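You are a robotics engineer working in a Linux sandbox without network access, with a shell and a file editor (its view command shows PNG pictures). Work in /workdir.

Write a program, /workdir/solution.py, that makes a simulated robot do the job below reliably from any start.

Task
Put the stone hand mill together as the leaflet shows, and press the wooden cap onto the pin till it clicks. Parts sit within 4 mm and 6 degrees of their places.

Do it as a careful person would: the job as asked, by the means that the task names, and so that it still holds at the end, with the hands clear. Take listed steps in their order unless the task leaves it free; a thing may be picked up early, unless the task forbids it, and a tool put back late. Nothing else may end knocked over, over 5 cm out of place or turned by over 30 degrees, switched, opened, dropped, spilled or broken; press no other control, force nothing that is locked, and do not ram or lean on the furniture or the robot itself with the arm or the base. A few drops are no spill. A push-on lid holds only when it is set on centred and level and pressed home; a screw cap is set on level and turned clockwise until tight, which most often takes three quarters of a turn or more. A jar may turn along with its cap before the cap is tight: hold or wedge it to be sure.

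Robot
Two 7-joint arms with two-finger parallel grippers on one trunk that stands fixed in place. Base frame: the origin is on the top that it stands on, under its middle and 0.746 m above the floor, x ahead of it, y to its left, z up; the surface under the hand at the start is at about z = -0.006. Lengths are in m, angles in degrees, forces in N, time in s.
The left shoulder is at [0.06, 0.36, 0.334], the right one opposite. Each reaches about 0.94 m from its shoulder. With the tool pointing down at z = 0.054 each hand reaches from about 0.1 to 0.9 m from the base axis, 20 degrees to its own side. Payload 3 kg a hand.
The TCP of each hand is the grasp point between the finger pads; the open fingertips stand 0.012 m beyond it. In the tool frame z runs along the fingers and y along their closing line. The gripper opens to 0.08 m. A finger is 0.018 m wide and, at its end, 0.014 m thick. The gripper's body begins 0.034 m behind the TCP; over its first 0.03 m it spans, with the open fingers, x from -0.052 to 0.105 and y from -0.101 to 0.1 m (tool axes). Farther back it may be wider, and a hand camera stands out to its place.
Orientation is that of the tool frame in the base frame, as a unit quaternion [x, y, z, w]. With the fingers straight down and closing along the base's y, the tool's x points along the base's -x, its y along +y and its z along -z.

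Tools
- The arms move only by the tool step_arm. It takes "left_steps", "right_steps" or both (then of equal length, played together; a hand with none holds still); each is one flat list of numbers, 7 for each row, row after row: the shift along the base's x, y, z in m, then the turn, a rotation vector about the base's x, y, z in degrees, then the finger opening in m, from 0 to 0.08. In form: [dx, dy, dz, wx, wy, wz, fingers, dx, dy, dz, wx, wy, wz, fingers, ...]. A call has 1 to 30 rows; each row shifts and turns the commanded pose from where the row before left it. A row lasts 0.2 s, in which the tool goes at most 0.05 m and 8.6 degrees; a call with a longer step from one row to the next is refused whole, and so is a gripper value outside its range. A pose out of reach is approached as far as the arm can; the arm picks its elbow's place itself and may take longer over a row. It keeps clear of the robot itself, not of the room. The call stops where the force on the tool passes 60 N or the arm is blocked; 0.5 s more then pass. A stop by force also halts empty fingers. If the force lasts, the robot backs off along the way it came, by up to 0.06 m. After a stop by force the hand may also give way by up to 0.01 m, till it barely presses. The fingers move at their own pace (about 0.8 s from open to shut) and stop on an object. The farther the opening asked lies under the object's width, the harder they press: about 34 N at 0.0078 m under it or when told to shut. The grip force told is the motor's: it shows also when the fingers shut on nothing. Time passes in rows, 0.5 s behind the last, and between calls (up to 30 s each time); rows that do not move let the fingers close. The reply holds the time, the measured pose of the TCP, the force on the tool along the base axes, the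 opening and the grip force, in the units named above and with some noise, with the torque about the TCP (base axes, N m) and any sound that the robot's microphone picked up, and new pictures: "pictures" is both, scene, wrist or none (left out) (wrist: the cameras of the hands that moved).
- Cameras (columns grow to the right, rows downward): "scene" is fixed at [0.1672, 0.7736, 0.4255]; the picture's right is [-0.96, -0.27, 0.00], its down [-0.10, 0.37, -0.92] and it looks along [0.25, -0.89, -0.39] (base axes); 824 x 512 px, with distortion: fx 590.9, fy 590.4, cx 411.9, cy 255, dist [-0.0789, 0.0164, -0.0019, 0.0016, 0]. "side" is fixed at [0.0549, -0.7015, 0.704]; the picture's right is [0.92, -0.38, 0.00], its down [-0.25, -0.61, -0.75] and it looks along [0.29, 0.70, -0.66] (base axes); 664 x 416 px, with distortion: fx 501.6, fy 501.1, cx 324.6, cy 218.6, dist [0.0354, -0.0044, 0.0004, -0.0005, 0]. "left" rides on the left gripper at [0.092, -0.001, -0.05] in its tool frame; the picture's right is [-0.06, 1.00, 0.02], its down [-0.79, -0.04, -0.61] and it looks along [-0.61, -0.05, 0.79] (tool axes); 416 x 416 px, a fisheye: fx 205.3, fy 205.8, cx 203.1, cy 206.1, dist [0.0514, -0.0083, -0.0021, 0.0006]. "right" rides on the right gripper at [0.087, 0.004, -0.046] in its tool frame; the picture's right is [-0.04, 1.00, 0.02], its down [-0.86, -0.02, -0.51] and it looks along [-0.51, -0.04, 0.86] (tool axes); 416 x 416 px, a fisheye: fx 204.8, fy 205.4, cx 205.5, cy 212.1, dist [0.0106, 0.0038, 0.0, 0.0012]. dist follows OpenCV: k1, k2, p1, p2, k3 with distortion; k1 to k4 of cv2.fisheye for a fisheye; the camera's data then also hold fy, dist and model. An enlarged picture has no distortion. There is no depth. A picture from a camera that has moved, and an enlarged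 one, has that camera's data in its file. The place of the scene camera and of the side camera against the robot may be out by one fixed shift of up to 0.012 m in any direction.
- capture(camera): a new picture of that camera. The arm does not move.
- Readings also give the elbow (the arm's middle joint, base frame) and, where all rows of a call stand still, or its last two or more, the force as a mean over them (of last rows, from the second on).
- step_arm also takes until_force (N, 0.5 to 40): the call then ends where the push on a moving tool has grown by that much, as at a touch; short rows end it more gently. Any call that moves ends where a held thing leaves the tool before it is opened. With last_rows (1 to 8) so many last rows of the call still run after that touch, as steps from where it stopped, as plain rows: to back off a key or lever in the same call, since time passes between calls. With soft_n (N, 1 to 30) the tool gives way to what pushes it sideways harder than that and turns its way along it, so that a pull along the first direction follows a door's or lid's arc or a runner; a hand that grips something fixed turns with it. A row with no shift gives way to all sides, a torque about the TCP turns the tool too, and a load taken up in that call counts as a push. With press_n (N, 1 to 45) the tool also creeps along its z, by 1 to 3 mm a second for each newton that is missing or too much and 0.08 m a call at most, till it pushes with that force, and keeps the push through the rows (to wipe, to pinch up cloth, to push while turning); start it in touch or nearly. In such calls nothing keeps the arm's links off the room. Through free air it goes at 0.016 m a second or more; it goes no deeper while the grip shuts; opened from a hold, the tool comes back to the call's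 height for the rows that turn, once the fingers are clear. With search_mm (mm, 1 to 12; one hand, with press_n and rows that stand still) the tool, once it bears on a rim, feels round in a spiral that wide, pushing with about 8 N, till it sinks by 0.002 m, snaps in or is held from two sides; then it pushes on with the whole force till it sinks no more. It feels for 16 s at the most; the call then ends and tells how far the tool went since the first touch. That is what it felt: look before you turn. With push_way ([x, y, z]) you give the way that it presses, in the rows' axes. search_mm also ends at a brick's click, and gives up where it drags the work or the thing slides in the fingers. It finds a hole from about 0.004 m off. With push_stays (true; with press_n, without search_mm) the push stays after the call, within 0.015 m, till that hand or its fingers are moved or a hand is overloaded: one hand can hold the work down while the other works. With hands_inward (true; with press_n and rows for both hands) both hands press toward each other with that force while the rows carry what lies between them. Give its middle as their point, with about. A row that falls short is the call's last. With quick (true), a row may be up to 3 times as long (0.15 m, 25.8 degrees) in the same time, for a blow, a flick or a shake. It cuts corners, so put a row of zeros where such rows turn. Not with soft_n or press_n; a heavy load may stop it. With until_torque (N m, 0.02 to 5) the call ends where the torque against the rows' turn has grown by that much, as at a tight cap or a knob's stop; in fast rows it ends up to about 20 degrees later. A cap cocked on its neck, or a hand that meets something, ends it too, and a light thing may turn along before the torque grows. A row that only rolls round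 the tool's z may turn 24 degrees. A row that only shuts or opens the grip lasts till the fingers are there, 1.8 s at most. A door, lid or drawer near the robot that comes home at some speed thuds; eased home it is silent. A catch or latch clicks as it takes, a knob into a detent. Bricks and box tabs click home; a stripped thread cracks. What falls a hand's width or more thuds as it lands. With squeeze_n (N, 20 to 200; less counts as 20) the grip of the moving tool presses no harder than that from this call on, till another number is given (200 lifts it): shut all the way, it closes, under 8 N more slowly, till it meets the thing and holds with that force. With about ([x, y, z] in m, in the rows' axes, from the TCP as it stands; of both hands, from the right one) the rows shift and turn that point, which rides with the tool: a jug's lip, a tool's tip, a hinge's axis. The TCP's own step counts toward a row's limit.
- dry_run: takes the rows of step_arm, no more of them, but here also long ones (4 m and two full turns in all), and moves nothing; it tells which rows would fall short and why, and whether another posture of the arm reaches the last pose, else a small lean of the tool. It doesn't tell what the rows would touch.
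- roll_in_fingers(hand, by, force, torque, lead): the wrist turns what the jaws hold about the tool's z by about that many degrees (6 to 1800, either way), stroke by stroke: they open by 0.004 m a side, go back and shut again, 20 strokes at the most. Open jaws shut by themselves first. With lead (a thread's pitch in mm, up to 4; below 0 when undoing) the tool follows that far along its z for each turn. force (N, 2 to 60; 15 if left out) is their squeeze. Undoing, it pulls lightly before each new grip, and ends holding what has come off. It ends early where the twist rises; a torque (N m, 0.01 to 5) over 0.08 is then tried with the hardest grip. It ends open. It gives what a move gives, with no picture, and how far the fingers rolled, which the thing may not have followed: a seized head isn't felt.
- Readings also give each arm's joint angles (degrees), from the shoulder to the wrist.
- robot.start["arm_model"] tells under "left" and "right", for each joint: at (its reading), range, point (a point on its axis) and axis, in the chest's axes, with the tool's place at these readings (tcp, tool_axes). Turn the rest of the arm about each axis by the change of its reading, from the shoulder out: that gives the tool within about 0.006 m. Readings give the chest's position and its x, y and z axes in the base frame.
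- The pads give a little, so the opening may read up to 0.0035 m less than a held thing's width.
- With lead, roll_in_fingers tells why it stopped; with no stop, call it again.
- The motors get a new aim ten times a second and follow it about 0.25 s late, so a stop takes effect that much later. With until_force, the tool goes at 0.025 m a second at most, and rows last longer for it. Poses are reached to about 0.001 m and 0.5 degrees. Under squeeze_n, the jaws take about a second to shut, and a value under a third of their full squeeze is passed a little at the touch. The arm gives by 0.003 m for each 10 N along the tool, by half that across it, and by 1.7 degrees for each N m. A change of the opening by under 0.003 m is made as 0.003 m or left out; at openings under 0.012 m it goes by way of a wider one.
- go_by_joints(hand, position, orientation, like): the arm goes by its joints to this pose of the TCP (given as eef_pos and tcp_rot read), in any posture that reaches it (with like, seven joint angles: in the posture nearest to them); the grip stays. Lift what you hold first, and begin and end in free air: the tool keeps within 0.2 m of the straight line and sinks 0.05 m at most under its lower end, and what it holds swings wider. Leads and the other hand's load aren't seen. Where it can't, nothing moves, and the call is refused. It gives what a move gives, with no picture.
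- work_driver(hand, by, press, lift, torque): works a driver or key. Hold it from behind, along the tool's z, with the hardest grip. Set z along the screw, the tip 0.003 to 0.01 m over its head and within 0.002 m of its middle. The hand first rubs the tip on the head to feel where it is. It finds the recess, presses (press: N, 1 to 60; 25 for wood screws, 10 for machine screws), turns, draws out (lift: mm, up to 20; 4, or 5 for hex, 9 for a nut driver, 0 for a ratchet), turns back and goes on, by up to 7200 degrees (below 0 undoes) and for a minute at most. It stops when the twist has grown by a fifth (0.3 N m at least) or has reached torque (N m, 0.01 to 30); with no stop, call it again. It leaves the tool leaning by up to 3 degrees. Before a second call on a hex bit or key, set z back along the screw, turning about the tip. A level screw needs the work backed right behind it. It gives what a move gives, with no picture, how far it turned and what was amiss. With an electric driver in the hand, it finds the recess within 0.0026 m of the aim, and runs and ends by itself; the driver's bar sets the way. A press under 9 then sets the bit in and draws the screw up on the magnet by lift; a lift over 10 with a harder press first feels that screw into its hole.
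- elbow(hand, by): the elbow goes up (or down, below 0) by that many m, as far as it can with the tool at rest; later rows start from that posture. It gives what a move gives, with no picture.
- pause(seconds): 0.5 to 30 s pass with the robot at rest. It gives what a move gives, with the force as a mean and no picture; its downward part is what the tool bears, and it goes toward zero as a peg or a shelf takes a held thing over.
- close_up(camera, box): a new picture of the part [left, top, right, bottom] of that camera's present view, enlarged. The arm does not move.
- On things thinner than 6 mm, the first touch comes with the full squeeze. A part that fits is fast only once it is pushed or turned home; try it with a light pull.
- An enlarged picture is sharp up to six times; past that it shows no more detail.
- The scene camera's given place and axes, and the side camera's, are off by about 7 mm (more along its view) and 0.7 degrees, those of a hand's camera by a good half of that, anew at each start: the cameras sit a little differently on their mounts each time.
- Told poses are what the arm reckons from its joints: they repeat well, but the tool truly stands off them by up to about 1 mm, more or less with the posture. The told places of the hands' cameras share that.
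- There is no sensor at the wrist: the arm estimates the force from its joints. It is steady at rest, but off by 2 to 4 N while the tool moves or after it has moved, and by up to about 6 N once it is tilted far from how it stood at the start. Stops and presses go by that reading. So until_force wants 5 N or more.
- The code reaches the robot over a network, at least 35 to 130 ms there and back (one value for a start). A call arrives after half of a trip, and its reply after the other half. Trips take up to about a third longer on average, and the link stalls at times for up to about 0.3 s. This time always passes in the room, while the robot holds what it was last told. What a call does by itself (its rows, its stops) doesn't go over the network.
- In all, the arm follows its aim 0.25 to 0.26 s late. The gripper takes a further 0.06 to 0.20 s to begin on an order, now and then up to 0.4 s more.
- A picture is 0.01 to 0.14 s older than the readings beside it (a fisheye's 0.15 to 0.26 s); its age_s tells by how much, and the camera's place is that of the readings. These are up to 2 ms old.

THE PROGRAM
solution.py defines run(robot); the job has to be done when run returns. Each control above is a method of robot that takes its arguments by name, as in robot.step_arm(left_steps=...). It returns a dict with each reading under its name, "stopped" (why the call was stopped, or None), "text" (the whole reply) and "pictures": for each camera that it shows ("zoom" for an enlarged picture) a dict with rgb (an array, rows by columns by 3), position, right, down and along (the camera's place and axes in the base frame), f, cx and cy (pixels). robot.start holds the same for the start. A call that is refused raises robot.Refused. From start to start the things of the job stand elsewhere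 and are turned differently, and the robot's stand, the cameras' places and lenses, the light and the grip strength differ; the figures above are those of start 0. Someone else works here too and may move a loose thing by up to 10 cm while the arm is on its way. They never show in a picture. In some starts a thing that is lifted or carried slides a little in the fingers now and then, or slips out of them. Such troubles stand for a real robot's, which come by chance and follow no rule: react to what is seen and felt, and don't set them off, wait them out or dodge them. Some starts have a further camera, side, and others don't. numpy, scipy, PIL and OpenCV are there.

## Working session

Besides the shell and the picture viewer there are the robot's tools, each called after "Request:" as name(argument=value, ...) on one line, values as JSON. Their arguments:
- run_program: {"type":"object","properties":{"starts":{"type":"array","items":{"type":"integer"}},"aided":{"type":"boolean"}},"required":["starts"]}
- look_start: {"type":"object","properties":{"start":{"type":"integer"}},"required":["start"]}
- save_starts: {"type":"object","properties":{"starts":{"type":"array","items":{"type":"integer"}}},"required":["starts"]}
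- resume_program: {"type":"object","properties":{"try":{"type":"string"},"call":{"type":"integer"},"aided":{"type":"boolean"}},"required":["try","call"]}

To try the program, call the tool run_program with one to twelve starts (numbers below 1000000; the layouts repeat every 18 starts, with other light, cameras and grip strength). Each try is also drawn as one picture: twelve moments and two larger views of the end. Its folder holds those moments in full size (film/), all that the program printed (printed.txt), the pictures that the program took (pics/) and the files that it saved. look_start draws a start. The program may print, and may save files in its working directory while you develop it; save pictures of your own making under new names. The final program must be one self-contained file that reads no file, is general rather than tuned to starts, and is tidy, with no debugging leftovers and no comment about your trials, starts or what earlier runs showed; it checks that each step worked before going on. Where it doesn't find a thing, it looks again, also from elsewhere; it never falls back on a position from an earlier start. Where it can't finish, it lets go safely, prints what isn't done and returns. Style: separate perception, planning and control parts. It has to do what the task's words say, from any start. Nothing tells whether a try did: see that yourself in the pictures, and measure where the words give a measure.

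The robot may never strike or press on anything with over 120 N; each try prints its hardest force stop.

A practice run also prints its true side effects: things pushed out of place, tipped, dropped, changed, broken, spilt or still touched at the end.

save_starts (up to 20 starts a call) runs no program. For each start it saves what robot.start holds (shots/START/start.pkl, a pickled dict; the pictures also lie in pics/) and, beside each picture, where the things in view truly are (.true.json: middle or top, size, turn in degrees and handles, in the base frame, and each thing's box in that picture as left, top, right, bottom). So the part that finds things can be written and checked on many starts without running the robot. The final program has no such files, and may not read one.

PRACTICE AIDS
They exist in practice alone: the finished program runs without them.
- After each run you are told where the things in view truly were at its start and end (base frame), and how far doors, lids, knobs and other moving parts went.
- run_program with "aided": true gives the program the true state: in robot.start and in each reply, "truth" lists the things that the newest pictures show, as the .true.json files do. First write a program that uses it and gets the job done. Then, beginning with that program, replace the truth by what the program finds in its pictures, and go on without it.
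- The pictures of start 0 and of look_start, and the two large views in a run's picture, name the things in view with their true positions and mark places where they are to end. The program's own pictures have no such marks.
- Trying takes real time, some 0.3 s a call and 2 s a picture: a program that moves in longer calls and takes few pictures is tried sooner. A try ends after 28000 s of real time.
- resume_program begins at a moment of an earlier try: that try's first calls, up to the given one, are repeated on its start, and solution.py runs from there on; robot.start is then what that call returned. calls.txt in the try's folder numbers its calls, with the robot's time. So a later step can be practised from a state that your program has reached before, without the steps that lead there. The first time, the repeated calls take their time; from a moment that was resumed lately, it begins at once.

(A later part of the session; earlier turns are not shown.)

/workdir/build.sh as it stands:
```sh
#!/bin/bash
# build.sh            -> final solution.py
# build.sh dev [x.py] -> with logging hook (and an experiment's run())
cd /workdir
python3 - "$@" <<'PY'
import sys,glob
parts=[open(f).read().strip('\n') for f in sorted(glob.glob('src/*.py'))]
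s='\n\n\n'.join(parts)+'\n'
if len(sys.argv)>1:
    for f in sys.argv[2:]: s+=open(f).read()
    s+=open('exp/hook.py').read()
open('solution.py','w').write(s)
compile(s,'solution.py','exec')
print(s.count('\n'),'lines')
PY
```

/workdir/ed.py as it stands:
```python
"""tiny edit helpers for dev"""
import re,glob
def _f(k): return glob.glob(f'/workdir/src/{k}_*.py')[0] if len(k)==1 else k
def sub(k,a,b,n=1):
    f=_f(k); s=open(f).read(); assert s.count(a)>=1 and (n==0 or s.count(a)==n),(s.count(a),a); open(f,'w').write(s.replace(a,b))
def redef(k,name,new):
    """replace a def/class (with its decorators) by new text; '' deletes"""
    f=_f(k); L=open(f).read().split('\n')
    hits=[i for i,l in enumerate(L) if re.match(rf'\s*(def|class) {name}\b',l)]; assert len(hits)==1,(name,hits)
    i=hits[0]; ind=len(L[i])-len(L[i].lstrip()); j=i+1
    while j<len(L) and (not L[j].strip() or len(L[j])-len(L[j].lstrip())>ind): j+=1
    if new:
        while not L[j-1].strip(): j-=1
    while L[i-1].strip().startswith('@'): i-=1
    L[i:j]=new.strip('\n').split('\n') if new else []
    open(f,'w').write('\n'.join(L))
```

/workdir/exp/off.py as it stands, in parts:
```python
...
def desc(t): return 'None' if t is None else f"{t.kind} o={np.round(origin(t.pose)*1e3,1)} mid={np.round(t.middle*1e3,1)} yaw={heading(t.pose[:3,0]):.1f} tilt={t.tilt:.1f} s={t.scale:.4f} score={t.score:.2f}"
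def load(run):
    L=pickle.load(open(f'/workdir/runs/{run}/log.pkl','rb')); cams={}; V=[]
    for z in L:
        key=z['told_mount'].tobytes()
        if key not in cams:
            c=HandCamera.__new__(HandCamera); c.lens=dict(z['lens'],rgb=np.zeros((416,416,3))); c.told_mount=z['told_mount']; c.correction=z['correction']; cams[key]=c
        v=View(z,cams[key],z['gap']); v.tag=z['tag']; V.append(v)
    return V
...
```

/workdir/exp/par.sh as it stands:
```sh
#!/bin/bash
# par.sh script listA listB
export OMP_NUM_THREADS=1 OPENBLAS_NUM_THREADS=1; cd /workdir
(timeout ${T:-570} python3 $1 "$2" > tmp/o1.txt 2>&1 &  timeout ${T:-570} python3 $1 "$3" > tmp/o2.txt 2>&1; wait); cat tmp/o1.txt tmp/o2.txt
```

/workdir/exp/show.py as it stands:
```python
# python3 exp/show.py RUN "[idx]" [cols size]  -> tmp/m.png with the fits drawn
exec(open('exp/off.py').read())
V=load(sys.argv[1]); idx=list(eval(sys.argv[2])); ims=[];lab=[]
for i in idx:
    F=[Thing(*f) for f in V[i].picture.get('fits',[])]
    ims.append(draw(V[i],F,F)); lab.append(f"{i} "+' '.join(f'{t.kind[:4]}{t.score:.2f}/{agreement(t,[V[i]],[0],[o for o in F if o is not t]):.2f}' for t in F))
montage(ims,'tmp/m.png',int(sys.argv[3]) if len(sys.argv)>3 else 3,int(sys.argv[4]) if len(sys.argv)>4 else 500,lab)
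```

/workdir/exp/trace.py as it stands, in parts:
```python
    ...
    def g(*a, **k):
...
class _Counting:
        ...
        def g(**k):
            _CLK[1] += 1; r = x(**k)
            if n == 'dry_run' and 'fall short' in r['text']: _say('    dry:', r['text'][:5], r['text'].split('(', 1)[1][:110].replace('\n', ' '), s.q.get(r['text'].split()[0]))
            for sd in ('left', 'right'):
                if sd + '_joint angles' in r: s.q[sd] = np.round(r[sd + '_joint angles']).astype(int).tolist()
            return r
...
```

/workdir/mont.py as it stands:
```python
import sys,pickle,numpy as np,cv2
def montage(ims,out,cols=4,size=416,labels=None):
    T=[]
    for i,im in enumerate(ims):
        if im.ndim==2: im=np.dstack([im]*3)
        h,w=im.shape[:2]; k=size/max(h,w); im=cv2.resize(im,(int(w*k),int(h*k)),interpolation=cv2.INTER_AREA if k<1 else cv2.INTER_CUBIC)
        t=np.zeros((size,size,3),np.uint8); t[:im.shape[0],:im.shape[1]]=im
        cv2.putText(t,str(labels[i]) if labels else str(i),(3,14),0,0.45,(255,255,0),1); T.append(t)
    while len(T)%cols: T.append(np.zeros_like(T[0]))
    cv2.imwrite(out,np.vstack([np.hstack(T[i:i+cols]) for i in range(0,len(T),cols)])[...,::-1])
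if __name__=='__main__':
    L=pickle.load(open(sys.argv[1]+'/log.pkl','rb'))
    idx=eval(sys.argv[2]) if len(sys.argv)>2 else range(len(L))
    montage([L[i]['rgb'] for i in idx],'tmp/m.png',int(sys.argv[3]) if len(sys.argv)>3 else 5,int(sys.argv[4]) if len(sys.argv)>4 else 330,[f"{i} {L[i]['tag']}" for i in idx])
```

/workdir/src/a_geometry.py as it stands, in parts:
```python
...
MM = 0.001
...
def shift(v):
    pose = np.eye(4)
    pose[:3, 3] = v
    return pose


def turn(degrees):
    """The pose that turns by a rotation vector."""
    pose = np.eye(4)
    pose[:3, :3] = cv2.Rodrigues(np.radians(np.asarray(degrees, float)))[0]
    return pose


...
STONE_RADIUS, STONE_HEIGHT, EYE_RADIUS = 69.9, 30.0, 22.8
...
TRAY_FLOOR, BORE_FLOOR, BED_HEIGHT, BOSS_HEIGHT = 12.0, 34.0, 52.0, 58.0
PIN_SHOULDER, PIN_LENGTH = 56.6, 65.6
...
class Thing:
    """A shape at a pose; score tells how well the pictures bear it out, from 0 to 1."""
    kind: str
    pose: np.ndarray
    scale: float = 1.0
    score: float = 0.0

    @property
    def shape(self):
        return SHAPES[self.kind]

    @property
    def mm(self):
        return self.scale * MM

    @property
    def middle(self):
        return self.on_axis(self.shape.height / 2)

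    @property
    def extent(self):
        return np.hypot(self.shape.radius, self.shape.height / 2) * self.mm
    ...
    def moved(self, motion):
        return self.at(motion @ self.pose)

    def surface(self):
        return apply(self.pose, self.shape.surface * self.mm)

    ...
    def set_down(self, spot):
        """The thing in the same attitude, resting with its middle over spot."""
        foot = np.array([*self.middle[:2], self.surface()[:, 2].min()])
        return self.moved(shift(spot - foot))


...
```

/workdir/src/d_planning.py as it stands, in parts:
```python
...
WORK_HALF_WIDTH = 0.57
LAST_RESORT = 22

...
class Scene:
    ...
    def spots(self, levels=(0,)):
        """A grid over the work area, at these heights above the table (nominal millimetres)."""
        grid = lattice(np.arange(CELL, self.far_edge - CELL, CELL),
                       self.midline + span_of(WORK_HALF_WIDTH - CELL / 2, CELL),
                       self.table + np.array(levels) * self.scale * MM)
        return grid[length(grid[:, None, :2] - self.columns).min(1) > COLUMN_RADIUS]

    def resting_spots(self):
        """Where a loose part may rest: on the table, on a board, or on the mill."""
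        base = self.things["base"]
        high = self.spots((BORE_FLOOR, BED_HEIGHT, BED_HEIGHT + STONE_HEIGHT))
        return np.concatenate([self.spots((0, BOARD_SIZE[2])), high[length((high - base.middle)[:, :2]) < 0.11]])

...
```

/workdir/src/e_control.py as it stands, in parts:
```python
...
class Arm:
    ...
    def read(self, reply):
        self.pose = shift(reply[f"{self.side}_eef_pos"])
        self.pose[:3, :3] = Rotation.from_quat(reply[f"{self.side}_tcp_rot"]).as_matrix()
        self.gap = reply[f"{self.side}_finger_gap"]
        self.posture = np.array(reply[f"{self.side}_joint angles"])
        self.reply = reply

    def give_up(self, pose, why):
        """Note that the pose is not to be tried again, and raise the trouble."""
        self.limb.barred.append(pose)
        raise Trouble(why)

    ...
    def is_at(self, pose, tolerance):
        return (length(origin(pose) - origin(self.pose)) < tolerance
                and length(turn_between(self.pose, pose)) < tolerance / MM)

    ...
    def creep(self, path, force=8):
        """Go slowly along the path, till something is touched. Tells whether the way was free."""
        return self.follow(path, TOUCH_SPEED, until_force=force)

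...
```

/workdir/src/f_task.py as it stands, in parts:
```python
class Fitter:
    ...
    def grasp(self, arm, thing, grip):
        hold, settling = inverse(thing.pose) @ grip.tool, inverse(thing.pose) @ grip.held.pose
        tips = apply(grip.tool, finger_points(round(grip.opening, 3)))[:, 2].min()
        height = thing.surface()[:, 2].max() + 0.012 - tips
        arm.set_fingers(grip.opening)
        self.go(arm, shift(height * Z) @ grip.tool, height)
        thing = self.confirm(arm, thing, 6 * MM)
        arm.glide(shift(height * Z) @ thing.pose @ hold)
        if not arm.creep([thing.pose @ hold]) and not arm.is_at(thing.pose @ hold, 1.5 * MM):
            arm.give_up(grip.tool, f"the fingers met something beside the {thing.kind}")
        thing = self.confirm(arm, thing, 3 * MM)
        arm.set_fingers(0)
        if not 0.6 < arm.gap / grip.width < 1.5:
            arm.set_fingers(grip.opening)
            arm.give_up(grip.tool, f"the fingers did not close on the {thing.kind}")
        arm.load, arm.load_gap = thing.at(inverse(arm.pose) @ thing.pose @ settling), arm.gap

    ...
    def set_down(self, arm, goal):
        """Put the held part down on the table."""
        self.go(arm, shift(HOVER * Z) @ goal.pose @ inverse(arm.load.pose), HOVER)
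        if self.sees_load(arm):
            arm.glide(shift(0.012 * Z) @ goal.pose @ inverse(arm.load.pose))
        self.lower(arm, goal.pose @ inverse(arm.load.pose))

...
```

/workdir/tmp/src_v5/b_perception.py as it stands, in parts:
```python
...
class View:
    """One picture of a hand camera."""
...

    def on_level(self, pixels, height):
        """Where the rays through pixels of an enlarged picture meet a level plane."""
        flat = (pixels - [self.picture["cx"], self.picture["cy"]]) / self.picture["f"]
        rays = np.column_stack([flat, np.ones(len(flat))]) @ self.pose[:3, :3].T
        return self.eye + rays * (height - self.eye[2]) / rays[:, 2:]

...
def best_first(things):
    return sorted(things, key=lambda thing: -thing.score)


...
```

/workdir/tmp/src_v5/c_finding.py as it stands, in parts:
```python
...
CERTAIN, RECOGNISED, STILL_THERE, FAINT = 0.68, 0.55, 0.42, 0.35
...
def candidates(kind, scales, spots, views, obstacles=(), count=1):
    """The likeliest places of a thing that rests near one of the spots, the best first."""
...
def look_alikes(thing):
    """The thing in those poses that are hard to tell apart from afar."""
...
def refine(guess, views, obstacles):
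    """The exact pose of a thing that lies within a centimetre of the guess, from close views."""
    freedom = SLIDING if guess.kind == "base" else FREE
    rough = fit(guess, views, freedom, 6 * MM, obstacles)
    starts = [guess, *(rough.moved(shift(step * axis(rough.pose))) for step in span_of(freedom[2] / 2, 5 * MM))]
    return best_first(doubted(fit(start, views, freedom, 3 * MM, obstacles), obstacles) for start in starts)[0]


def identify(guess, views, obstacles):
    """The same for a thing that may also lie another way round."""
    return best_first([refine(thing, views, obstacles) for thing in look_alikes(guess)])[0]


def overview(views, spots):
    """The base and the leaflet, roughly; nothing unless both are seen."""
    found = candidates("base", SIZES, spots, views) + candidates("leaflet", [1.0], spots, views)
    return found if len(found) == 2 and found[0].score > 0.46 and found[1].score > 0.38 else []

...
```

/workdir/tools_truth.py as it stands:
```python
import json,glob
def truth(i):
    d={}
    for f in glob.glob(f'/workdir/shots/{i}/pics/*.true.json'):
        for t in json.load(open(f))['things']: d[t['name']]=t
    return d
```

Request:
run_program(starts=[2,10,11,13,15,17], aided=true)

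```text
start 2: the program ran to its end; ended at 1503 s after 885 calls; force stops 0; side effects: none; picture: runs/036_start2/film.png
truly, at the start (base frame, m): stone mill base middle [0.313, 0.055, 0.024], turned -93.0 degrees; steel pivot pin middle [0.342, -0.153, 0.038], turned 14.0 degrees; upper millstone middle [0.347, 0.384, 0.018], turned 26.0 degrees; wooden bridge middle [0.218, -0.122, 0.013], turned -3.0 degrees; wooden mill handle middle [0.295, -0.314, 0.042], turned 152.0 degrees; wooden pin cap middle [0.18, -0.175, 0.004], turned -154.0 degrees; hand mill leaflet middle [0.558, 0.044, 0.125], turned -97.0 degrees; square beech board middle [0.334, 0.328, -0.003], turned -87.0 degrees; beech socket board middle [0.304, -0.178, 0.005], turned -85.0 degrees
truly, at the end (base frame, m): stone mill base middle [0.314, 0.055, 0.024], turned -93.0 degrees; steel pivot pin middle [0.314, 0.055, 0.064], turned -21.0 degrees; upper millstone middle [0.315, 0.055, 0.064], turned 76.0 degrees; wooden bridge middle [0.314, 0.055, 0.08], turned -104.0 degrees; wooden mill handle middle [0.295, -0.314, 0.042], turned 152.0 degrees; wooden pin cap middle [0.314, 0.055, 0.103], turned -136.0 degrees; beech socket board middle [0.304, -0.178, 0.005], turned -85.0 degrees; hand mill leaflet middle [0.558, 0.044, 0.125], turned -97.0 degrees
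DROP pin 194
Trouble: dropped.
Trouble: the pin slipped out of the fingers.
Trouble: the cap is no longer where it was.
DROP cap 1
Trouble: dropped.
Trouble: the cap is not to be found.
CRASH RuntimeError('gave up')
pictures 215 cpu 382

start 10: the program ran to its end; ended at 1242 s after 715 calls; force stops 0; side effects: mill bridge was dropped, not set down; picture: runs/036_start10/film.png
truly, at the start (base frame, m): stone mill base middle [0.312, -0.088, 0.026], turned -93.0 degrees; steel pivot pin middle [0.363, -0.265, 0.04], turned 126.0 degrees; upper millstone middle [0.358, 0.152, 0.021], turned -26.0 degrees; wooden bridge middle [0.316, -0.463, 0.006], turned -32.0 degrees; wooden mill handle middle [0.177, -0.259, 0.009], turned 81.0 degrees; wooden pin cap middle [0.387, -0.323, 0.018], turned -103.0 degrees; hand mill leaflet middle [0.603, -0.1, 0.129], turned -100.0 degrees; beech socket board middle [0.313, -0.307, 0.009], turned -95.0 degrees
truly, at the end (base frame, m): stone mill base middle [0.312, -0.088, 0.026], turned -93.0 degrees; steel pivot pin middle [0.312, -0.089, 0.065], turned 112.0 degrees; upper millstone middle [0.311, -0.089, 0.065], turned -47.0 degrees; wooden bridge middle [0.328, -0.43, 0.007], turned -15.0 degrees; wooden mill handle middle [0.177, -0.259, 0.009], turned 81.0 degrees; wooden pin cap middle [0.39, -0.338, 0.018], turned -106.0 degrees; beech socket board middle [0.313, -0.307, 0.009], turned -95.0 degrees; hand mill leaflet middle [0.604, -0.1, 0.129], turned -99.0 degrees; square beech board middle [0.322, 0.14, 0.001], turned -96.0 degrees
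Trouble: the pin slipped out of the fingers.
Trouble: the pin slipped out of the fingers.
Trouble: the bridge slipped out of the fingers.
Trouble: the bridge is not to be found.
CRASH RuntimeError('gave up')
pictures 180 cpu 349

start 11: the program ran to its end; ended at 1242 s after 763 calls; force stops 0; side effects: none; picture: runs/036_start11/film.png
truly, at the start (base frame, m): stone mill base middle [0.294, 0.01, 0.023], turned -90.0 degrees; steel pivot pin middle [0.416, -0.241, 0.037], turned -62.0 degrees; upper millstone middle [0.301, 0.272, 0.019], turned -49.0 degrees; wooden bridge middle [0.42, -0.405, 0.009], turned -91.0 degrees; wooden mill handle middle [0.356, -0.317, 0.051], turned 125.0 degrees; wooden pin cap middle [0.199, -0.291, 0.005], turned 81.0 degrees; hand mill leaflet middle [0.604, -0.012, 0.126], turned -90.0 degrees; beech socket board middle [0.356, -0.268, 0.006], turned -111.0 degrees; square beech board middle [0.296, 0.273, -0.002], turned -74.0 degrees
truly, at the end (base frame, m): stone mill base middle [0.293, 0.008, 0.023], turned -90.0 degrees; steel pivot pin middle [0.294, 0.008, 0.062], turned 35.0 degrees; upper millstone middle [0.292, 0.009, 0.062], turned -114.0 degrees; wooden bridge middle [0.293, 0.008, 0.077], turned 66.0 degrees; wooden mill handle middle [0.34, -0.012, 0.102], turned 54.0 degrees; wooden pin cap middle [0.294, 0.008, 0.098], turned 5.0 degrees
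DROP pin 168
Trouble: dropped.
DROP cap 29
Trouble: dropped.
DROP handle 120
Trouble: dropped.
The mill is assembled.
pictures 177 cpu 273

start 13: the program ran to its end; ended at 1493 s after 929 calls; force stops 0; side effects: none; picture: runs/036_start13/film.png
truly, at the start (base frame, m): stone mill base middle [0.264, 0.031, 0.02], turned -106.0 degrees; steel pivot pin middle [0.308, -0.198, 0.033], turned 146.0 degrees; upper millstone middle [0.344, 0.256, 0.016], turned -105.0 degrees; wooden bridge middle [0.378, -0.175, 0.005], turned 65.0 degrees; wooden mill handle middle [0.352, -0.286, 0.036], turned -1.0 degrees; wooden pin cap middle [0.131, -0.239, 0.003], turned 106.0 degrees; hand mill leaflet middle [0.573, 0.026, 0.125], turned -96.0 degrees; square beech board middle [0.313, 0.255, -0.003], turned -95.0 degrees; beech socket board middle [0.257, -0.232, 0.004], turned -101.0 degrees
truly, at the end (base frame, m): stone mill base middle [0.265, 0.031, 0.02], turned -107.0 degrees; steel pivot pin middle [0.264, 0.031, 0.056], turned -172.0 degrees; upper millstone middle [0.264, 0.032, 0.057], turned -121.0 degrees; wooden bridge middle [0.264, 0.031, 0.07], turned 59.0 degrees; wooden mill handle middle [0.305, 0.008, 0.094], turned -179.0 degrees; wooden pin cap middle [0.265, 0.03, 0.091], turned 136.0 degrees
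Trouble: the pin slipped out of the fingers.
Trouble: the pin did not sit well in the fingers.
Trouble: the pin did not sit well in the fingers.
Trouble: the stone slipped out of the fingers.
Trouble: the bridge is no longer where it was.
Trouble: the fingers did not close on the cap.
DROP cap 24
Trouble: dropped.
DROP handle 125
Trouble: dropped.
The mill is assembled.
pictures 222 cpu 331

start 15: the program ran to its end; ended at 1202 s after 751 calls; force stops 0; side effects: none; picture: runs/036_start15/film.png
truly, at the start (base frame, m): stone mill base middle [0.318, 0.037, 0.019], turned -92.0 degrees; steel pivot pin middle [0.336, -0.158, 0.032], turned -104.0 degrees; upper millstone middle [0.305, 0.274, 0.016], turned 29.0 degrees; wooden bridge middle [0.22, -0.158, 0.01], turned -71.0 degrees; wooden mill handle middle [0.247, -0.315, 0.035], turned -165.0 degrees; wooden pin cap middle [0.295, -0.125, 0.012], turned -145.0 degrees; hand mill leaflet middle [0.585, -0.014, 0.125], turned -84.0 degrees; beech socket board middle [0.308, -0.184, 0.004], turned -74.0 degrees; square beech board middle [0.329, 0.248, -0.003], turned -82.0 degrees
truly, at the end (base frame, m): stone mill base middle [0.317, 0.038, 0.019], turned -92.0 degrees; steel pivot pin middle [0.317, 0.037, 0.055], turned -52.0 degrees; upper millstone middle [0.318, 0.037, 0.055], turned 62.0 degrees; wooden bridge middle [0.317, 0.038, 0.068], turned -119.0 degrees; wooden mill handle middle [0.276, 0.059, 0.091], turned 57.0 degrees; wooden pin cap middle [0.317, 0.037, 0.087], turned -50.0 degrees
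DROP pin 177
Trouble: dropped.
DROP cap 37
Trouble: dropped.
DROP handle 165
Trouble: dropped.
The mill is assembled.
pictures 176 cpu 286

start 17: the program ran to its end; ended at 1214 s after 756 calls; force stops 0; side effects: none; picture: runs/036_start17/film.png
truly, at the start (base frame, m): stone mill base middle [0.28, -0.225, 0.024], turned -115.0 degrees; steel pivot pin middle [0.309, -0.447, 0.037], turned -67.0 degrees; upper millstone middle [0.265, -0.006, 0.02], turned -155.0 degrees; wooden bridge middle [0.131, -0.567, 0.004], turned 137.0 degrees; wooden mill handle middle [0.374, -0.412, 0.041], turned -32.0 degrees; wooden pin cap middle [0.271, -0.552, 0.016], turned -45.0 degrees; hand mill leaflet middle [0.558, -0.29, 0.127], turned -90.0 degrees; beech socket board middle [0.268, -0.496, 0.007], turned -86.0 degrees; square beech board middle [0.285, -0.004, 0.0], turned -97.0 degrees
truly, at the end (base frame, m): stone mill base middle [0.28, -0.225, 0.024], turned -115.0 degrees; steel pivot pin middle [0.28, -0.225, 0.061], turned 31.0 degrees; upper millstone middle [0.279, -0.224, 0.062], turned 75.0 degrees; wooden bridge middle [0.28, -0.224, 0.076], turned -105.0 degrees; wooden mill handle middle [0.23, -0.211, 0.101], turned -70.0 degrees; wooden pin cap middle [0.28, -0.225, 0.098], turned -135.0 degrees
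DROP pin 175
Trouble: dropped.
DROP cap 78
Trouble: dropped.
DROP handle 182
Trouble: dropped.
The mill is assembled.
pictures 173 cpu 294
```

```bash
cd /workdir && grep -v " ask " runs/036_start10/trace.txt | sed -n '/bridge slipped/,$p' | grep -E "candidates bridge|identify|find_board|!!|survey" | cut -c1-260 | head -24; echo; grep -v " ask " runs/036_start13/trace.txt | grep -B7 -E "sit well|did not close" | cut -c1-170
```

```text
[757s c459 p107] !! the bridge slipped out of the fingers
[761s c459 p107] > survey right
[785s c481 p113]   find_board rack([ 313.1 -307.7    1.2] y-95 t0.0 q0.55) 5.4s
[785s c481 p113]   candidates bridge([ 333.  -415.4    5.1] y168 t0.0 q0.50) bridge([345.   28.6   5.1] y168 t0.0 q0.44) bridge([ 384.  -139.4   22.6] y60 t10.0 q0.43) bridge([ 150.  -316.4    5.1] y88 t0.0 q0.43) 14.4s
[816s c490 p116]   identify bridge([ 332.4 -417.1    6.9] y170 t118.0 q0.42) 5.6s
[836s c501 p119]   identify bridge([339.8  25.3  22.4] y158 t65.9 q0.46) 5.1s
[853s c511 p122]   identify bridge([ 384.3 -140.7   21.3] y57 t63.3 q0.30) 6.2s
[872s c521 p125]   identify bridge([ 150.1 -308.5    6.8] y90 t98.1 q0.49) 4.8s
[872s c521 p125] > survey left
[904s c545 p131]   find_board board([321.  139.6   1.1] y84 t0.0 q0.59) 9.1s
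[904s c545 p131]   candidates bridge([ 324.  -418.3    5.1] y176 t0.0 q0.55) bridge([ 186.  -241.3   12.3] y-20 t10.0 q0.46) bridge([309.  -88.4  89.3] y136 t0.0 q0.45) bridge([ 114.  -274.4   12.3] y-60 t10.0 q0.42) 14.9s
[945s c557 p134]   identify bridge([ 333.  -417.3    6.5] y170 t116.6 q0.43) 5.1s
[964s c568 p137]   identify bridge([ 184.3 -239.6    1.8] y-20 t54.9 q0.20) 5.2s
[980s c578 p140]   identify bridge([309.3 -89.3  88.1] y133 t4.2 q0.33) 6.7s
[998s c587 p143]   identify bridge([ 108.  -293.1    2.4] y-51 t60.8 q0.26) 4.0s
[998s c587 p143] !! the bridge is not to be found
[998s c587 p143] > survey right
[1025s c609 p149]   find_board rack([ 313.2 -307.3    1.2] y-95 t0.0 q0.55) 5.4s
[1025s c609 p149]   candidates bridge([ 333.  -415.4    5.1] y176 t0.0 q0.49) bridge([312.  -91.4  89.3] y136 t0.0 q0.45) bridge([318.   28.6  12.3] y0 t10.0 q0.44) bridge([ 390.  -124.3   22.6] y70 t10.0 q0.43) 14.5s
[1060s c619 p152]   identify bridge([ 331.6 -417.9    1.9] y169 t125.5 q0.35) 5.5s
[1079s c630 p155]   identify bridge([313.  -88.6  78. ] y133 t150.0 q0.32) 6.5s
[1096s c639 p158]   identify bridge([314.4  33.4  16.4] y-1 t115.3 q0.41) 5.6s
[1114s c649 p161]   identify bridge([ 390.8 -127.2   22.8] y70 t65.4 q0.33) 5.5s
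[1114s c649 p161] > survey left

[372s c226 p56]   track pin([ 307.3 -198.    32.9] y-2 t0.1 q0.92) 0.2s
[382s c230 p57]   track pin([ 307.2 -198.1   32.8] y-2 t0.1 q0.85) 0.2s
[384s c231 p57] > lift left
[387s c233 p57] > sees_load left
[387s c235 p58]   find_held pin([ 309.2 -197.7   63.4] y-2 t0.2 q0.25) 0.9s
[387s c235 p58] > lower left
[391s c236 p58] > release left
[395s c239 p58] !! the pin did not sit well in the fingers
--
[492s c305 p74]   track pin([ 306.7 -198.2   33. ] y-4 t0.1 q0.89) 0.2s
[502s c309 p75]   track pin([ 306.7 -198.3   32.8] y-5 t0.1 q0.85) 0.2s
[504s c310 p75] > lift left
[507s c312 p75] > sees_load left
[507s c314 p76]   find_held pin([ 308.3 -210.4   64.2] y-2 t36.0 q0.38) 0.9s
[507s c314 p76] > lower left
[511s c315 p76] > release left
[515s c318 p76] !! the pin did not sit well in the fingers
--
[1008s c641 p152]   refine bridge([263.8  32.   69.9] y59 t178.4 q0.72) 1.0s
[1008s c641 p152]   refine stone([263.3  32.3  56.7] y-121 t0.1 q0.75) 2.5s
[1008s c641 p152] > advance cap
[1008s c641 p152]   choose Plan(left cost 8.0 grip 1.1 lean 22>19 final -> cap([264.5  31.1  89.3] y-92 t0.0 q0.82)) 6.7s
[1008s c641 p152] > grasp left cap([ 130.5 -238.1    1.6] y8 t4.3 q0.82)
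[1028s c648 p153]   track cap([ 130.4 -239.3    1.8] y37 t4.3 q0.88) 0.1s
[1038s c652 p154]   track cap([ 130.9 -239.2    1.8] y64 t4.3 q0.88) 0.1s
[1042s c654 p154] !! the fingers did not close on the cap
```

```bash
cd /workdir && python3 exp/show.py 036_start10 "[114,115,116,132]" 4 330 && cp tmp/m.png tmp/m1.png; python3 exp/show.py 036_start13 "[57,58,76,154]" 4 330; python3 -c "
import cv2,numpy as np
cv2.imwrite('tmp/m.png',np.vstack([cv2.imread('tmp/m1.png'),cv2.imread('tmp/m.png')]))"; grep -B3 -A1 "did not close" runs/036_start13/trace.txt | cut -c1-200; grep -E "c23[0-5] " runs/036_start13/trace.txt | cut -c1-200;  grep -E "find_held pin|measure_base" runs/036_start13/trace.txt
```

```text
[1038s c652 p154]   track cap([ 130.9 -239.2    1.8] y64 t4.3 q0.88) 0.1s
[1041s c653 p154]     l  ask [0. 0. 0.] err [0. 0. 0.] z 40.4 F [ 3.1 -2.6 -1.5] gap 0.0  
[1042s c654 p154]     l  ask [0. 0. 0.] err [0. 0. 0.] z 40.4 F [ 3.2 -2.6 -1.5] gap 37.0  
[1042s c654 p154] !! the fingers did not close on the cap
[1044s c655 p154]     l  ask [ 0.   0.  92.8] err [ 0.2  0.6 -0.3] z 132.9 F [ 0.4 -0.6 -1.9] gap 37.0  
[382s c230 p57]   track pin([ 307.2 -198.1   32.8] y-2 t0.1 q0.85) 0.2s
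[384s c231 p57]     l  ask [0. 0. 0.] err [ 0.2  0.  -0.9] z 45.1 F [-1.8 -2.4 -0.4] gap 9.6  
[384s c231 p57] > lift left
[386s c232 p57]     l  ask [0. 0. 8.] err [-0.1  0.1  0.2] z 53.9 F [ 0.5 -1.  -2.1] gap 9.6  
[387s c233 p57]     l  ask [ 0.  0. 22.] err [-0.1 -0.  -0.4] z 75.4 F [ 0.9 -1.4 -0.8] gap 6.3  
[387s c233 p57] > sees_load left
[387s c235 p58]   find_held pin([ 309.2 -197.7   63.4] y-2 t0.2 q0.25) 0.9s
[387s c235 p58] > lower left
[39s c33 p7]   measure_base base([263.8  31.4  19.6] y-0 t0.0 q0.65) 2.3s
[287s c170 p43]   find_held pin([ 307.4 -197.7   62.8] y-6 t0.2 q0.91) 0.2s
[387s c235 p58]   find_held pin([ 309.2 -197.7   63.4] y-2 t0.2 q0.25) 0.9s
[507s c314 p76]   find_held pin([ 308.3 -210.4   64.2] y-2 t36.0 q0.38) 0.9s
[625s c390 p94]   find_held pin([ 306.4 -198.6   62.3] y-2 t0.3 q0.90) 0.2s
[632s c397 p96]   find_held pin([263.9  19.4  93.8] y29 t0.2 q0.84) 0.2s
```

View /workdir/tmp/m.png

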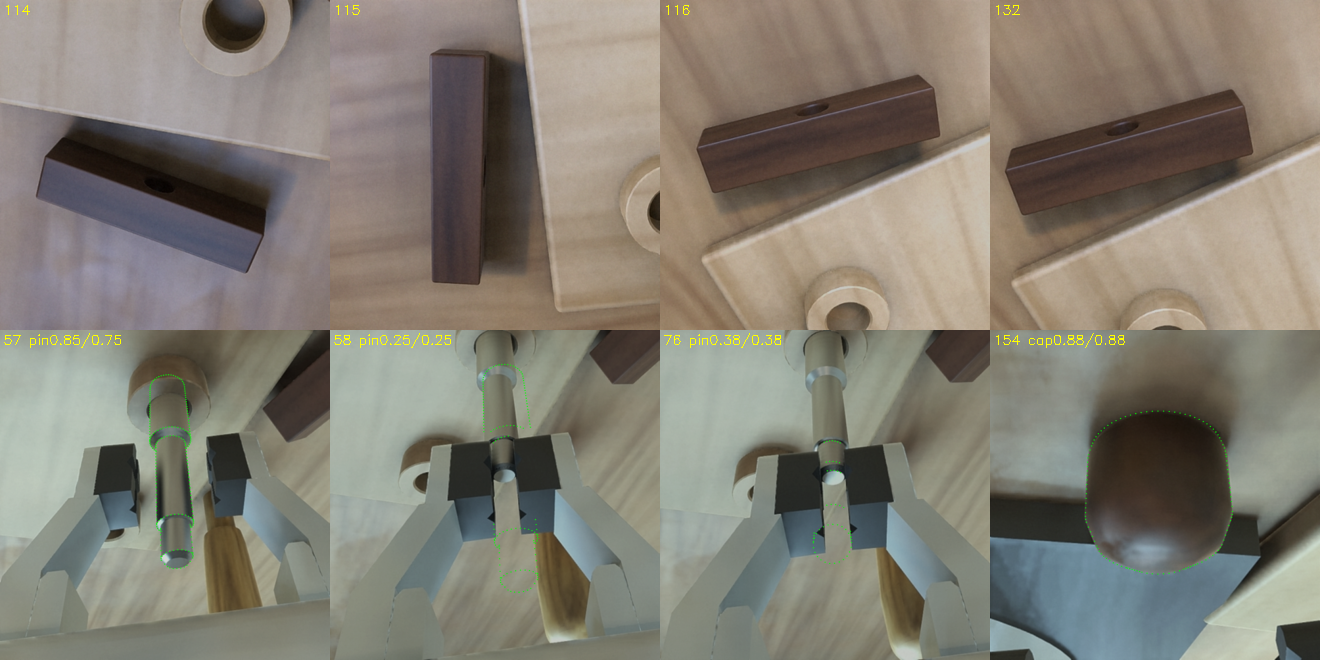

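```bash
cd /workdir && grep -B7 "did not close" runs/036_start13/trace.txt | head -5 | cut -c1-330; cat > tmp/t.py <<'EOF'
exec(open('exp/off.py').read())
T,table,s,mid=pickle.load(open('runs/036_start10/scene.pkl','rb')); obs=[Thing(k,p,q) for k,(p,q) in T.items()]
V=load('036_start10')
for idx,c,yaw in (([114,115,116],(333,-415.4),168),([132,133,134],(324,-418.3),176),([117,118,119],(345,28.6),168),([123,124,125],(150,-316),88)):
    views=[V[i] for i in idx]; g=Thing('bridge',turn(yaw*Z),s).set_down(np.array([c[0]/1e3,c[1]/1e3,table]))
    t0=time.time(); C=candidates('bridge',[s],np.array([[*g.middle[:2],table]]),views,obs,2); print([desc(x) for x in C],time.time()-t0)
    print('   ',desc(identify(C[0],views,obs)))
EOF
python3 tmp/t.py
```

```text
[1028s c645 p152]     l  ask [  0.2  -0.  -92. ] err [-0.3 -0.  -0.1] z 40.9 F [ 1.1 -3.  -0.9] gap 36.6  
[1028s c648 p153]   track cap([ 130.4 -239.3    1.8] y37 t4.3 q0.88) 0.1s
[1034s c649 p153]     l  ask [-1.6 -1.1  0.2] err [0.7 0.2 0.3] z 41.5 F [ 0.9 -1.1 -1.7] gap 36.6  
[1038s c650 p153]     l {'until_force': 8} ask [ -0.7  -0.2 -31.3] err [ 0.5  0.1 30.2] z 40.4 F [ 3.2 -2.6 -1.4] gap 36.6  
[1038s c652 p154]   track cap([ 130.9 -239.2    1.8] y64 t4.3 q0.88) 0.1s
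['bridge o=[ 328.5 -426.9    3.4] mid=[ 330.  -427.4   12.3] yaw=-20.0 tilt=10.0 s=1.0266 score=0.33'] 0.29575133323669434
    bridge o=[ 330.5 -421.6    6.9] mid=[ 328.1 -430.3    6.9] yaw=-15.5 tilt=90.1 s=1.0266 score=0.80
['bridge o=[ 328.5 -426.8    3.4] mid=[ 330.  -427.3   12.3] yaw=-20.0 tilt=10.0 s=1.0266 score=0.32'] 0.25814127922058105
    bridge o=[ 330.6 -421.6    6.6] mid=[ 328.1 -430.4    6.5] yaw=-15.5 tilt=90.7 s=1.0266 score=0.78
['bridge o=[337.4  28.6   3.4] mid=[339.   28.6  12.3] yaw=0.0 tilt=10.0 s=1.0266 score=0.29', 'bridge o=[375.   -1.4  -3.9] mid=[375.   -1.4   5.1] yaw=136.0 tilt=0.0 s=1.0266 score=0.26'] 0.2535281181335449
    bridge o=[339.5  37.2  18.2] mid=[338.5  28.9  14.5] yaw=1.7 tilt=114.1 s=1.0266 score=0.46
['bridge o=[ 147.  -322.    -3.9] mid=[ 147.  -322.     5.1] yaw=88.0 tilt=0.0 s=1.0266 score=0.33'] 0.25499677658081055
    bridge o=[ 141.1 -319.5    8.3] mid=[ 150.1 -319.6    7.1] yaw=90.0 tilt=97.9 s=1.0266 score=0.46
```

```bash
cd /workdir && python3 - <<'EOF'
exec(open('ed.py').read())
sub('b','''    def on_level(self, pixels, height):
''','''    def coarsened(self, focal_length=160):
        """An enlarged picture with fewer pixels."""
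        factor = focal_length / self.picture["f"]
        rgb = cv2.resize(self.picture["rgb"], None, fx=factor, fy=factor, interpolation=cv2.INTER_AREA)
        centre = {name: (self.picture[name] + 0.5) * factor - 0.5 for name in ("cx", "cy")}
        return View(dict(self.picture, rgb=rgb, f=focal_length, **centre), self.camera, self.gap)

    def on_level(self, pixels, height):
''')
redef('c','identify','''def identify(guess, views, obstacles):
    """The same for a thing that may also lie another way round, or somewhat farther off."""
    found = [refine(thing, views, obstacles) for thing in look_alikes(guess)]
    if best_first(found)[0].score < CERTAIN:
        coarse = [view.coarsened() for view in views]
        for other in candidates(guess.kind, [guess.scale], [guess.foot], coarse, obstacles):
            found += [refine(thing, views, obstacles) for thing in look_alikes(other)]
    return best_first(found)[0]
''')
sub('a','''        foot = np.array([*self.middle[:2], self.surface()[:, 2].min()])
        return self.moved(shift(spot - foot))
''','''        return self.moved(shift(spot - self.foot))
''')
sub('a','''    @property
    def extent(self):
''','''    @property
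    def foot(self):
        return np.array([*self.middle[:2], self.surface()[:, 2].min()])

    @property
    def extent(self):
''')
sub('d','high = self.spots((BORE_FLOOR, BED_HEIGHT, BED_HEIGHT + STONE_HEIGHT))','high = self.spots((BORE_FLOOR, BED_HEIGHT, BED_HEIGHT + STONE_HEIGHT - 4, BORE_FLOOR + PIN_SHOULDER))')
sub('f','''        if not arm.creep([thing.pose @ hold]) and not arm.is_at(thing.pose @ hold, 1.5 * MM):
            arm.give_up(grip.tool, f"the fingers met something beside the {thing.kind}")
''','''        arm.creep([thing.pose @ hold])
        if not arm.is_at(thing.pose @ hold, 2 * MM):
            arm.give_up(grip.tool, f"the fingers did not get down beside the {thing.kind}")
''')
EOF
cat > tmp/t.py <<'EOF'
exec(open('exp/off.py').read())
T,table,s,mid=pickle.load(open('runs/036_start10/scene.pkl','rb')); obs=[Thing(k,p,q) for k,(p,q) in T.items()]
V=load('036_start10')
for idx,c,yaw in (([114,115,116],(333,-415.4),168),([132,133,134],(324,-418.3),176),([117,118,119],(345,28.6),168),([123,124,125],(150,-316),88),([],(150,-316),88)):
    views=[V[i] for i in idx]; g=Thing('bridge',turn(yaw*Z),s).set_down(np.array([c[0]/1e3,c[1]/1e3,table]))
    t0=time.time(); C=candidates('bridge',[s],[g.foot],[v.coarsened() for v in views],obs,1); print([desc(x) for x in C],time.time()-t0)
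    print('   ',desc(identify(g,views,obs)))
EOF
python3 tmp/t.py; grep -h "until_force': 8} ask" runs/03[046]_start*/trace.txt | grep -v force$ | grep -E "gap ([0-9.]+) +$" | sed -E 's/.*err \[([^]]*)\].*/\1/' | awk '{e=sqrt($1*$1+$2*$2+$3*$3); printf "%.1f\n", e}' | sort -n | uniq -c | tail -12
```

```text
['bridge o=[ 327.  -430.4   -3.9] mid=[ 327.  -430.4    5.1] yaw=168.0 tilt=0.0 s=1.0266 score=0.48'] 0.09998130798339844
    bridge o=[ 325.7 -439.1    6.9] mid=[ 328.1 -430.3    6.9] yaw=164.5 tilt=89.9 s=1.0266 score=0.80
['bridge o=[ 327.  -430.3   -3.9] mid=[ 327.  -430.3    5.1] yaw=168.0 tilt=0.0 s=1.0266 score=0.48'] 0.08217144012451172
    bridge o=[ 325.7 -439.1    6.4] mid=[ 328.1 -430.4    6.5] yaw=164.5 tilt=89.3 s=1.0266 score=0.78
['bridge o=[369.    4.6  -3.9] mid=[369.    4.6   5.1] yaw=144.0 tilt=0.0 s=1.0266 score=0.40'] 0.09508681297302246
    bridge o=[336.8  17.8  17.4] mid=[337.7  26.1  21.2] yaw=158.3 tilt=65.9 s=1.0266 score=0.46
['bridge o=[ 150.  -314.4    3.4] mid=[ 150.  -316.    12.3] yaw=-90.0 tilt=10.0 s=1.0266 score=0.42'] 0.07743430137634277
    bridge o=[ 141.  -311.     7.9] mid=[ 150.  -311.     6.6] yaw=90.0 tilt=97.8 s=1.0266 score=0.49
['bridge o=[ 120.  -346.    -3.9] mid=[ 120.  -346.     5.1] yaw=0.0 tilt=0.0 s=1.0266 score=0.30'] 0.005980730056762695
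    bridge o=[ 150.  -316.    -3.9] mid=[ 150.  -316.     5.1] yaw=88.0 tilt=0.0 s=1.0266 score=0.00
     19 0.8
     19 0.9
     13 1.0
      8 1.1
      9 1.2
      7 1.3
      3 1.4
      2 1.5
      5 1.6
      2 1.7
      1 2.1
      1 30.2
```

```bash
cd /workdir && for s in 2 11 13 15 17; do echo "== $s"; grep -v " ask " runs/036_start$s/trace.txt | sed -n '/DROP/,$p' | grep -E "DROP|identify|choose|slipped" | grep -vE "stone|bridge" | cut -c1-120 | sed -E 's/^\[[^]]*\] +//; s/Plan\(//' | head -14; done; grep -c search_mm runs/036_start*/trace.txt
```

```text
== 2
DROP pin [ -82.6 -175.8    0. ]
identify pin([ 246.2 -225.4   10.3] y-54 t89.9 q0.72) 2.7s
choose left cost 6.1 grip 4.6 lean 0>0 stage -> pin([465.  334.9  -0.5] y74 t90.0 q0.72)) 9.7s
identify pin([463.  335.9  -0.6] y115 t90.2 q0.83) 2.1s
choose left cost 1.4 grip 0.6 lean 0>0 stage -> pin([465.  437.1  -0.5] y94 t90.0 q0.83)) 11.3s
identify pin([464.4 436.   -0.1] y-94 t90.1 q0.81) 1.9s
choose left cost 19.2 grip 1.7 lean 22>68 final -> pin([313.6  54.9  64.6] y60 t0.0 q0.81)) 21.4s
!! the pin slipped out of the fingers
identify pin([528.  448.4   0.2] y-91 t90.2 q0.83) 1.9s
choose left cost 1.2 grip 0.6 lean 0>0 stage -> pin([465.  437.1  -0.5] y-81 t90.0 q0.83)) 10.5s
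identify pin([464.4 436.3  -0.3] y122 t90.2 q0.82) 2.0s
choose left cost 20.0 grip 1.7 lean 22>68 final -> pin([312.9  55.3  64.6] y60 t0.0 q0.82)) 6.9s
choose left cost 1.1 grip 0.6 lean 1>0 final -> cap([313.1  55.3 101.6] y105 t0.0 q0.87)) 0.8s
identify cap([ 185.  -173.1    1.9] y5 t121.6 q0.15) 5.7s
== 11
DROP pin [-165.9  -29.2    0. ]
identify pin([158.7  33.7   1.3] y136 t90.0 q0.75) 1.9s
choose left cost 6.2 grip 4.6 lean 0>0 stage -> pin([415.  164.2   0.4] y-85 t90.0 q0.75)) 12.8s
identify pin([414.6 164.1   0.1] y-119 t89.5 q0.64) 1.9s
choose left cost 2.6 grip 0.6 lean 0>0 stage -> pin([ 190.  -168.     0.4] y-164 t90.0 q0.64)) 8.
identify pin([ 190.6 -168.7    0. ] y-173 t89.8 q0.74) 1.9s
choose right cost 20.1 grip 7.4 lean 44>46 final -> pin([293.5   9.9  62.1] y-154 t0.0 q0.74)) 5.
choose left cost 8.6 grip 1.1 lean 33>32 final -> cap([294.4   9.4  97.4] y-30 t0.0 q0.89)) 7.3s
DROP cap [23.5 17.3  0. ]
identify cap([317.4  -1.1  89.7] y6 t0.6 q0.94) 7.8s
choose left cost 0.9 grip 0.8 lean 1>1 final -> cap([294.4   9.4  97.4] y-15 t0.0 q0.88)) 0.9s
choose right cost 1.2 grip 0.0 lean 11>11 final -> handle([340.4 -10.9 102.8] y35 t0.1 q0.87)) 0
DROP handle [94.3 74.2  0. ]
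identify handle([442.8  31.3   5.7] y-79 t86.4 q0.80) 2.6s
== 13
DROP cap [ 14.4 -19.3   0. ]
identify cap([421.  125.8   2.3] y-0 t2.6 q0.85) 6.0s
choose left cost 1.1 grip 0.8 lean 2>1 final -> cap([264.5  31.   89.3] y-17 t0.0 q0.85)) 1.3s
choose left cost 0.9 grip 0.0 lean 0>0 final -> handle([304.7   7.1  94.6] y-1 t0.1 q0.87)) 0.8
DROP handle [ 50.4 113.9   0. ]
identify handle([395.6 128.2   3.2] y31 t86.4 q0.86) 2.0s
choose right cost 13.0 grip 0.3 lean 22>64 final -> handle([304.4   7.2  94.3] y-151 t0.1 q0.86
== 15
DROP pin [ -12.6 -176.5    0. ]
identify pin([ 311.4 -148.4   32.4] y-1 t0.1 q0.91) 2.7s
choose left cost 0.0 grip 0.0 lean 0>0 final -> pin([317.6  35.9  55.8] y15 t0.0 q0.91)) 0.6s
choose left cost 1.0 grip 0.8 lean 1>0 final -> cap([317.1  36.5  87.7] y2 t0.0 q0.89)) 0.9s
DROP cap [10.8 35.2  0. ]
identify cap([264.7 168.5  14.2] y42 t88.3 q0.91) 6.0s
choose right cost 1.5 grip 0.6 lean 11>9 stage -> cap([ 415.  -329.5    5.3] y-92 t90.0 q0.91)) 
identify cap([ 420.2 -330.6  -14.1] y-33 t143.9 q0.16) 5.2s
identify cap([ 393.8 -327.8    2.3] y-5 t174.3 q0.83) 5.6s
choose left cost 14.0 grip 0.6 lean 22>55 stage -> cap([365.  309.4  15.1] y130 t97.8 q0.83)) 22
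identify cap([366.2 311.6  14. ] y127 t90.0 q0.89) 5.1s
choose right cost 16.8 grip 1.7 lean 22>68 final -> cap([317.2  36.7  87.7] y165 t0.0 q0.89)) 3.
choose left cost 3.7 grip 0.0 lean 22>22 final -> handle([276.6  58.3  91.5] y-103 t0.1 q0.87))
DROP handle [-69.7 149.    0. ]
== 17
DROP pin [ 111.5 -134.6    0. ]
identify pin([ 420.7 -313.1    2.1] y-54 t90.0 q0.73) 2.5s
choose right cost 42.2 grip 9.9 lean 11>11 stage -> pin([190.  158.8   1.8] y-40 t90.0 q0.73)) 35
identify pin([186.1 160.    2.1] y130 t89.7 q0.75) 1.8s
choose right cost 17.0 grip 1.7 lean 22>68 final -> pin([ 279.8 -224.5   62.3] y-136 t0.0 q0.75))
choose right cost 3.9 grip 1.1 lean 22>22 final -> cap([ 279.7 -224.6   96.7] y42 t0.0 q0.89)) 1
DROP cap [-39.9  66.8   0. ]
identify cap([ 314.1 -429.4   23.8] y27 t11.5 q0.30) 7.3s
identify cap([ 366.  -218.5   19.7] y-180 t93.6 q0.33) 7.2s
identify cap([ 214.3 -129.1    7. ] y93 t0.4 q0.88) 6.9s
choose left cost 7.5 grip 1.7 lean 22>22 final -> cap([ 279.8 -224.5   96.7] y85 t0.0 q0.88)) 5.
choose left cost 4.4 grip 0.0 lean 22>22 final -> handle([ 230.3 -211.   102.6] y-15 t0.1 q0.85
DROP handle [177.2  41.1   0. ]
identify handle([ 406.6 -169.4   41.7] y-1 t0.2 q0.86) 2.6s
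runs/036_start10/trace.txt:0
runs/036_start11/trace.txt:0
runs/036_start13/trace.txt:0
runs/036_start15/trace.txt:0
runs/036_start17/trace.txt:0
runs/036_start2/trace.txt:0
```

```bash
cd /workdir && python3 - <<'EOF'
exec(open('ed.py').read())
sub('f','if not arm.is_at(thing.pose @ hold, 2 * MM):','if not arm.is_at(thing.pose @ hold, 2.5 * MM):')
sub('d','LAST_RESORT = 22','LAST_RESORT = 25')
EOF
exp/par.sh exp/mock.py "[0,5]" "[10,17]" | cut -c1-120; rm -rf tmp/src_v5; cp -r src tmp/src_v5; ./build.sh dev exp/trace.py
```

```text
0 pL(12:1.0) sR(12:0.4) sR bR(25:0.8,1.0) cR(0:1.0) hL(12:1.0) | The mill is assembled. | [] 107p 296c 10s
5 pL(12:1.0) sR(0:0.4) sR bR bL bL bR(25:0.7,1.0) cL(0:1.0) hR(12:1.0) | The mill is assembled. | ['r edge@raise_hands',
10 pR(12:1.0) sL(12:0.4) sL bR(40:0.8,1.0) cR(12:1.0) hL hR(25:1.0) | The mill is assembled. | [] 114p 337c 25s
17 pR(12:1.0) sL(12:0.4) sL bR bL(25:0.8,1.0) cR(12:1.0) hL(0:1.0) | The mill is assembled. | [] 114p 348c 22s
2221 lines
```

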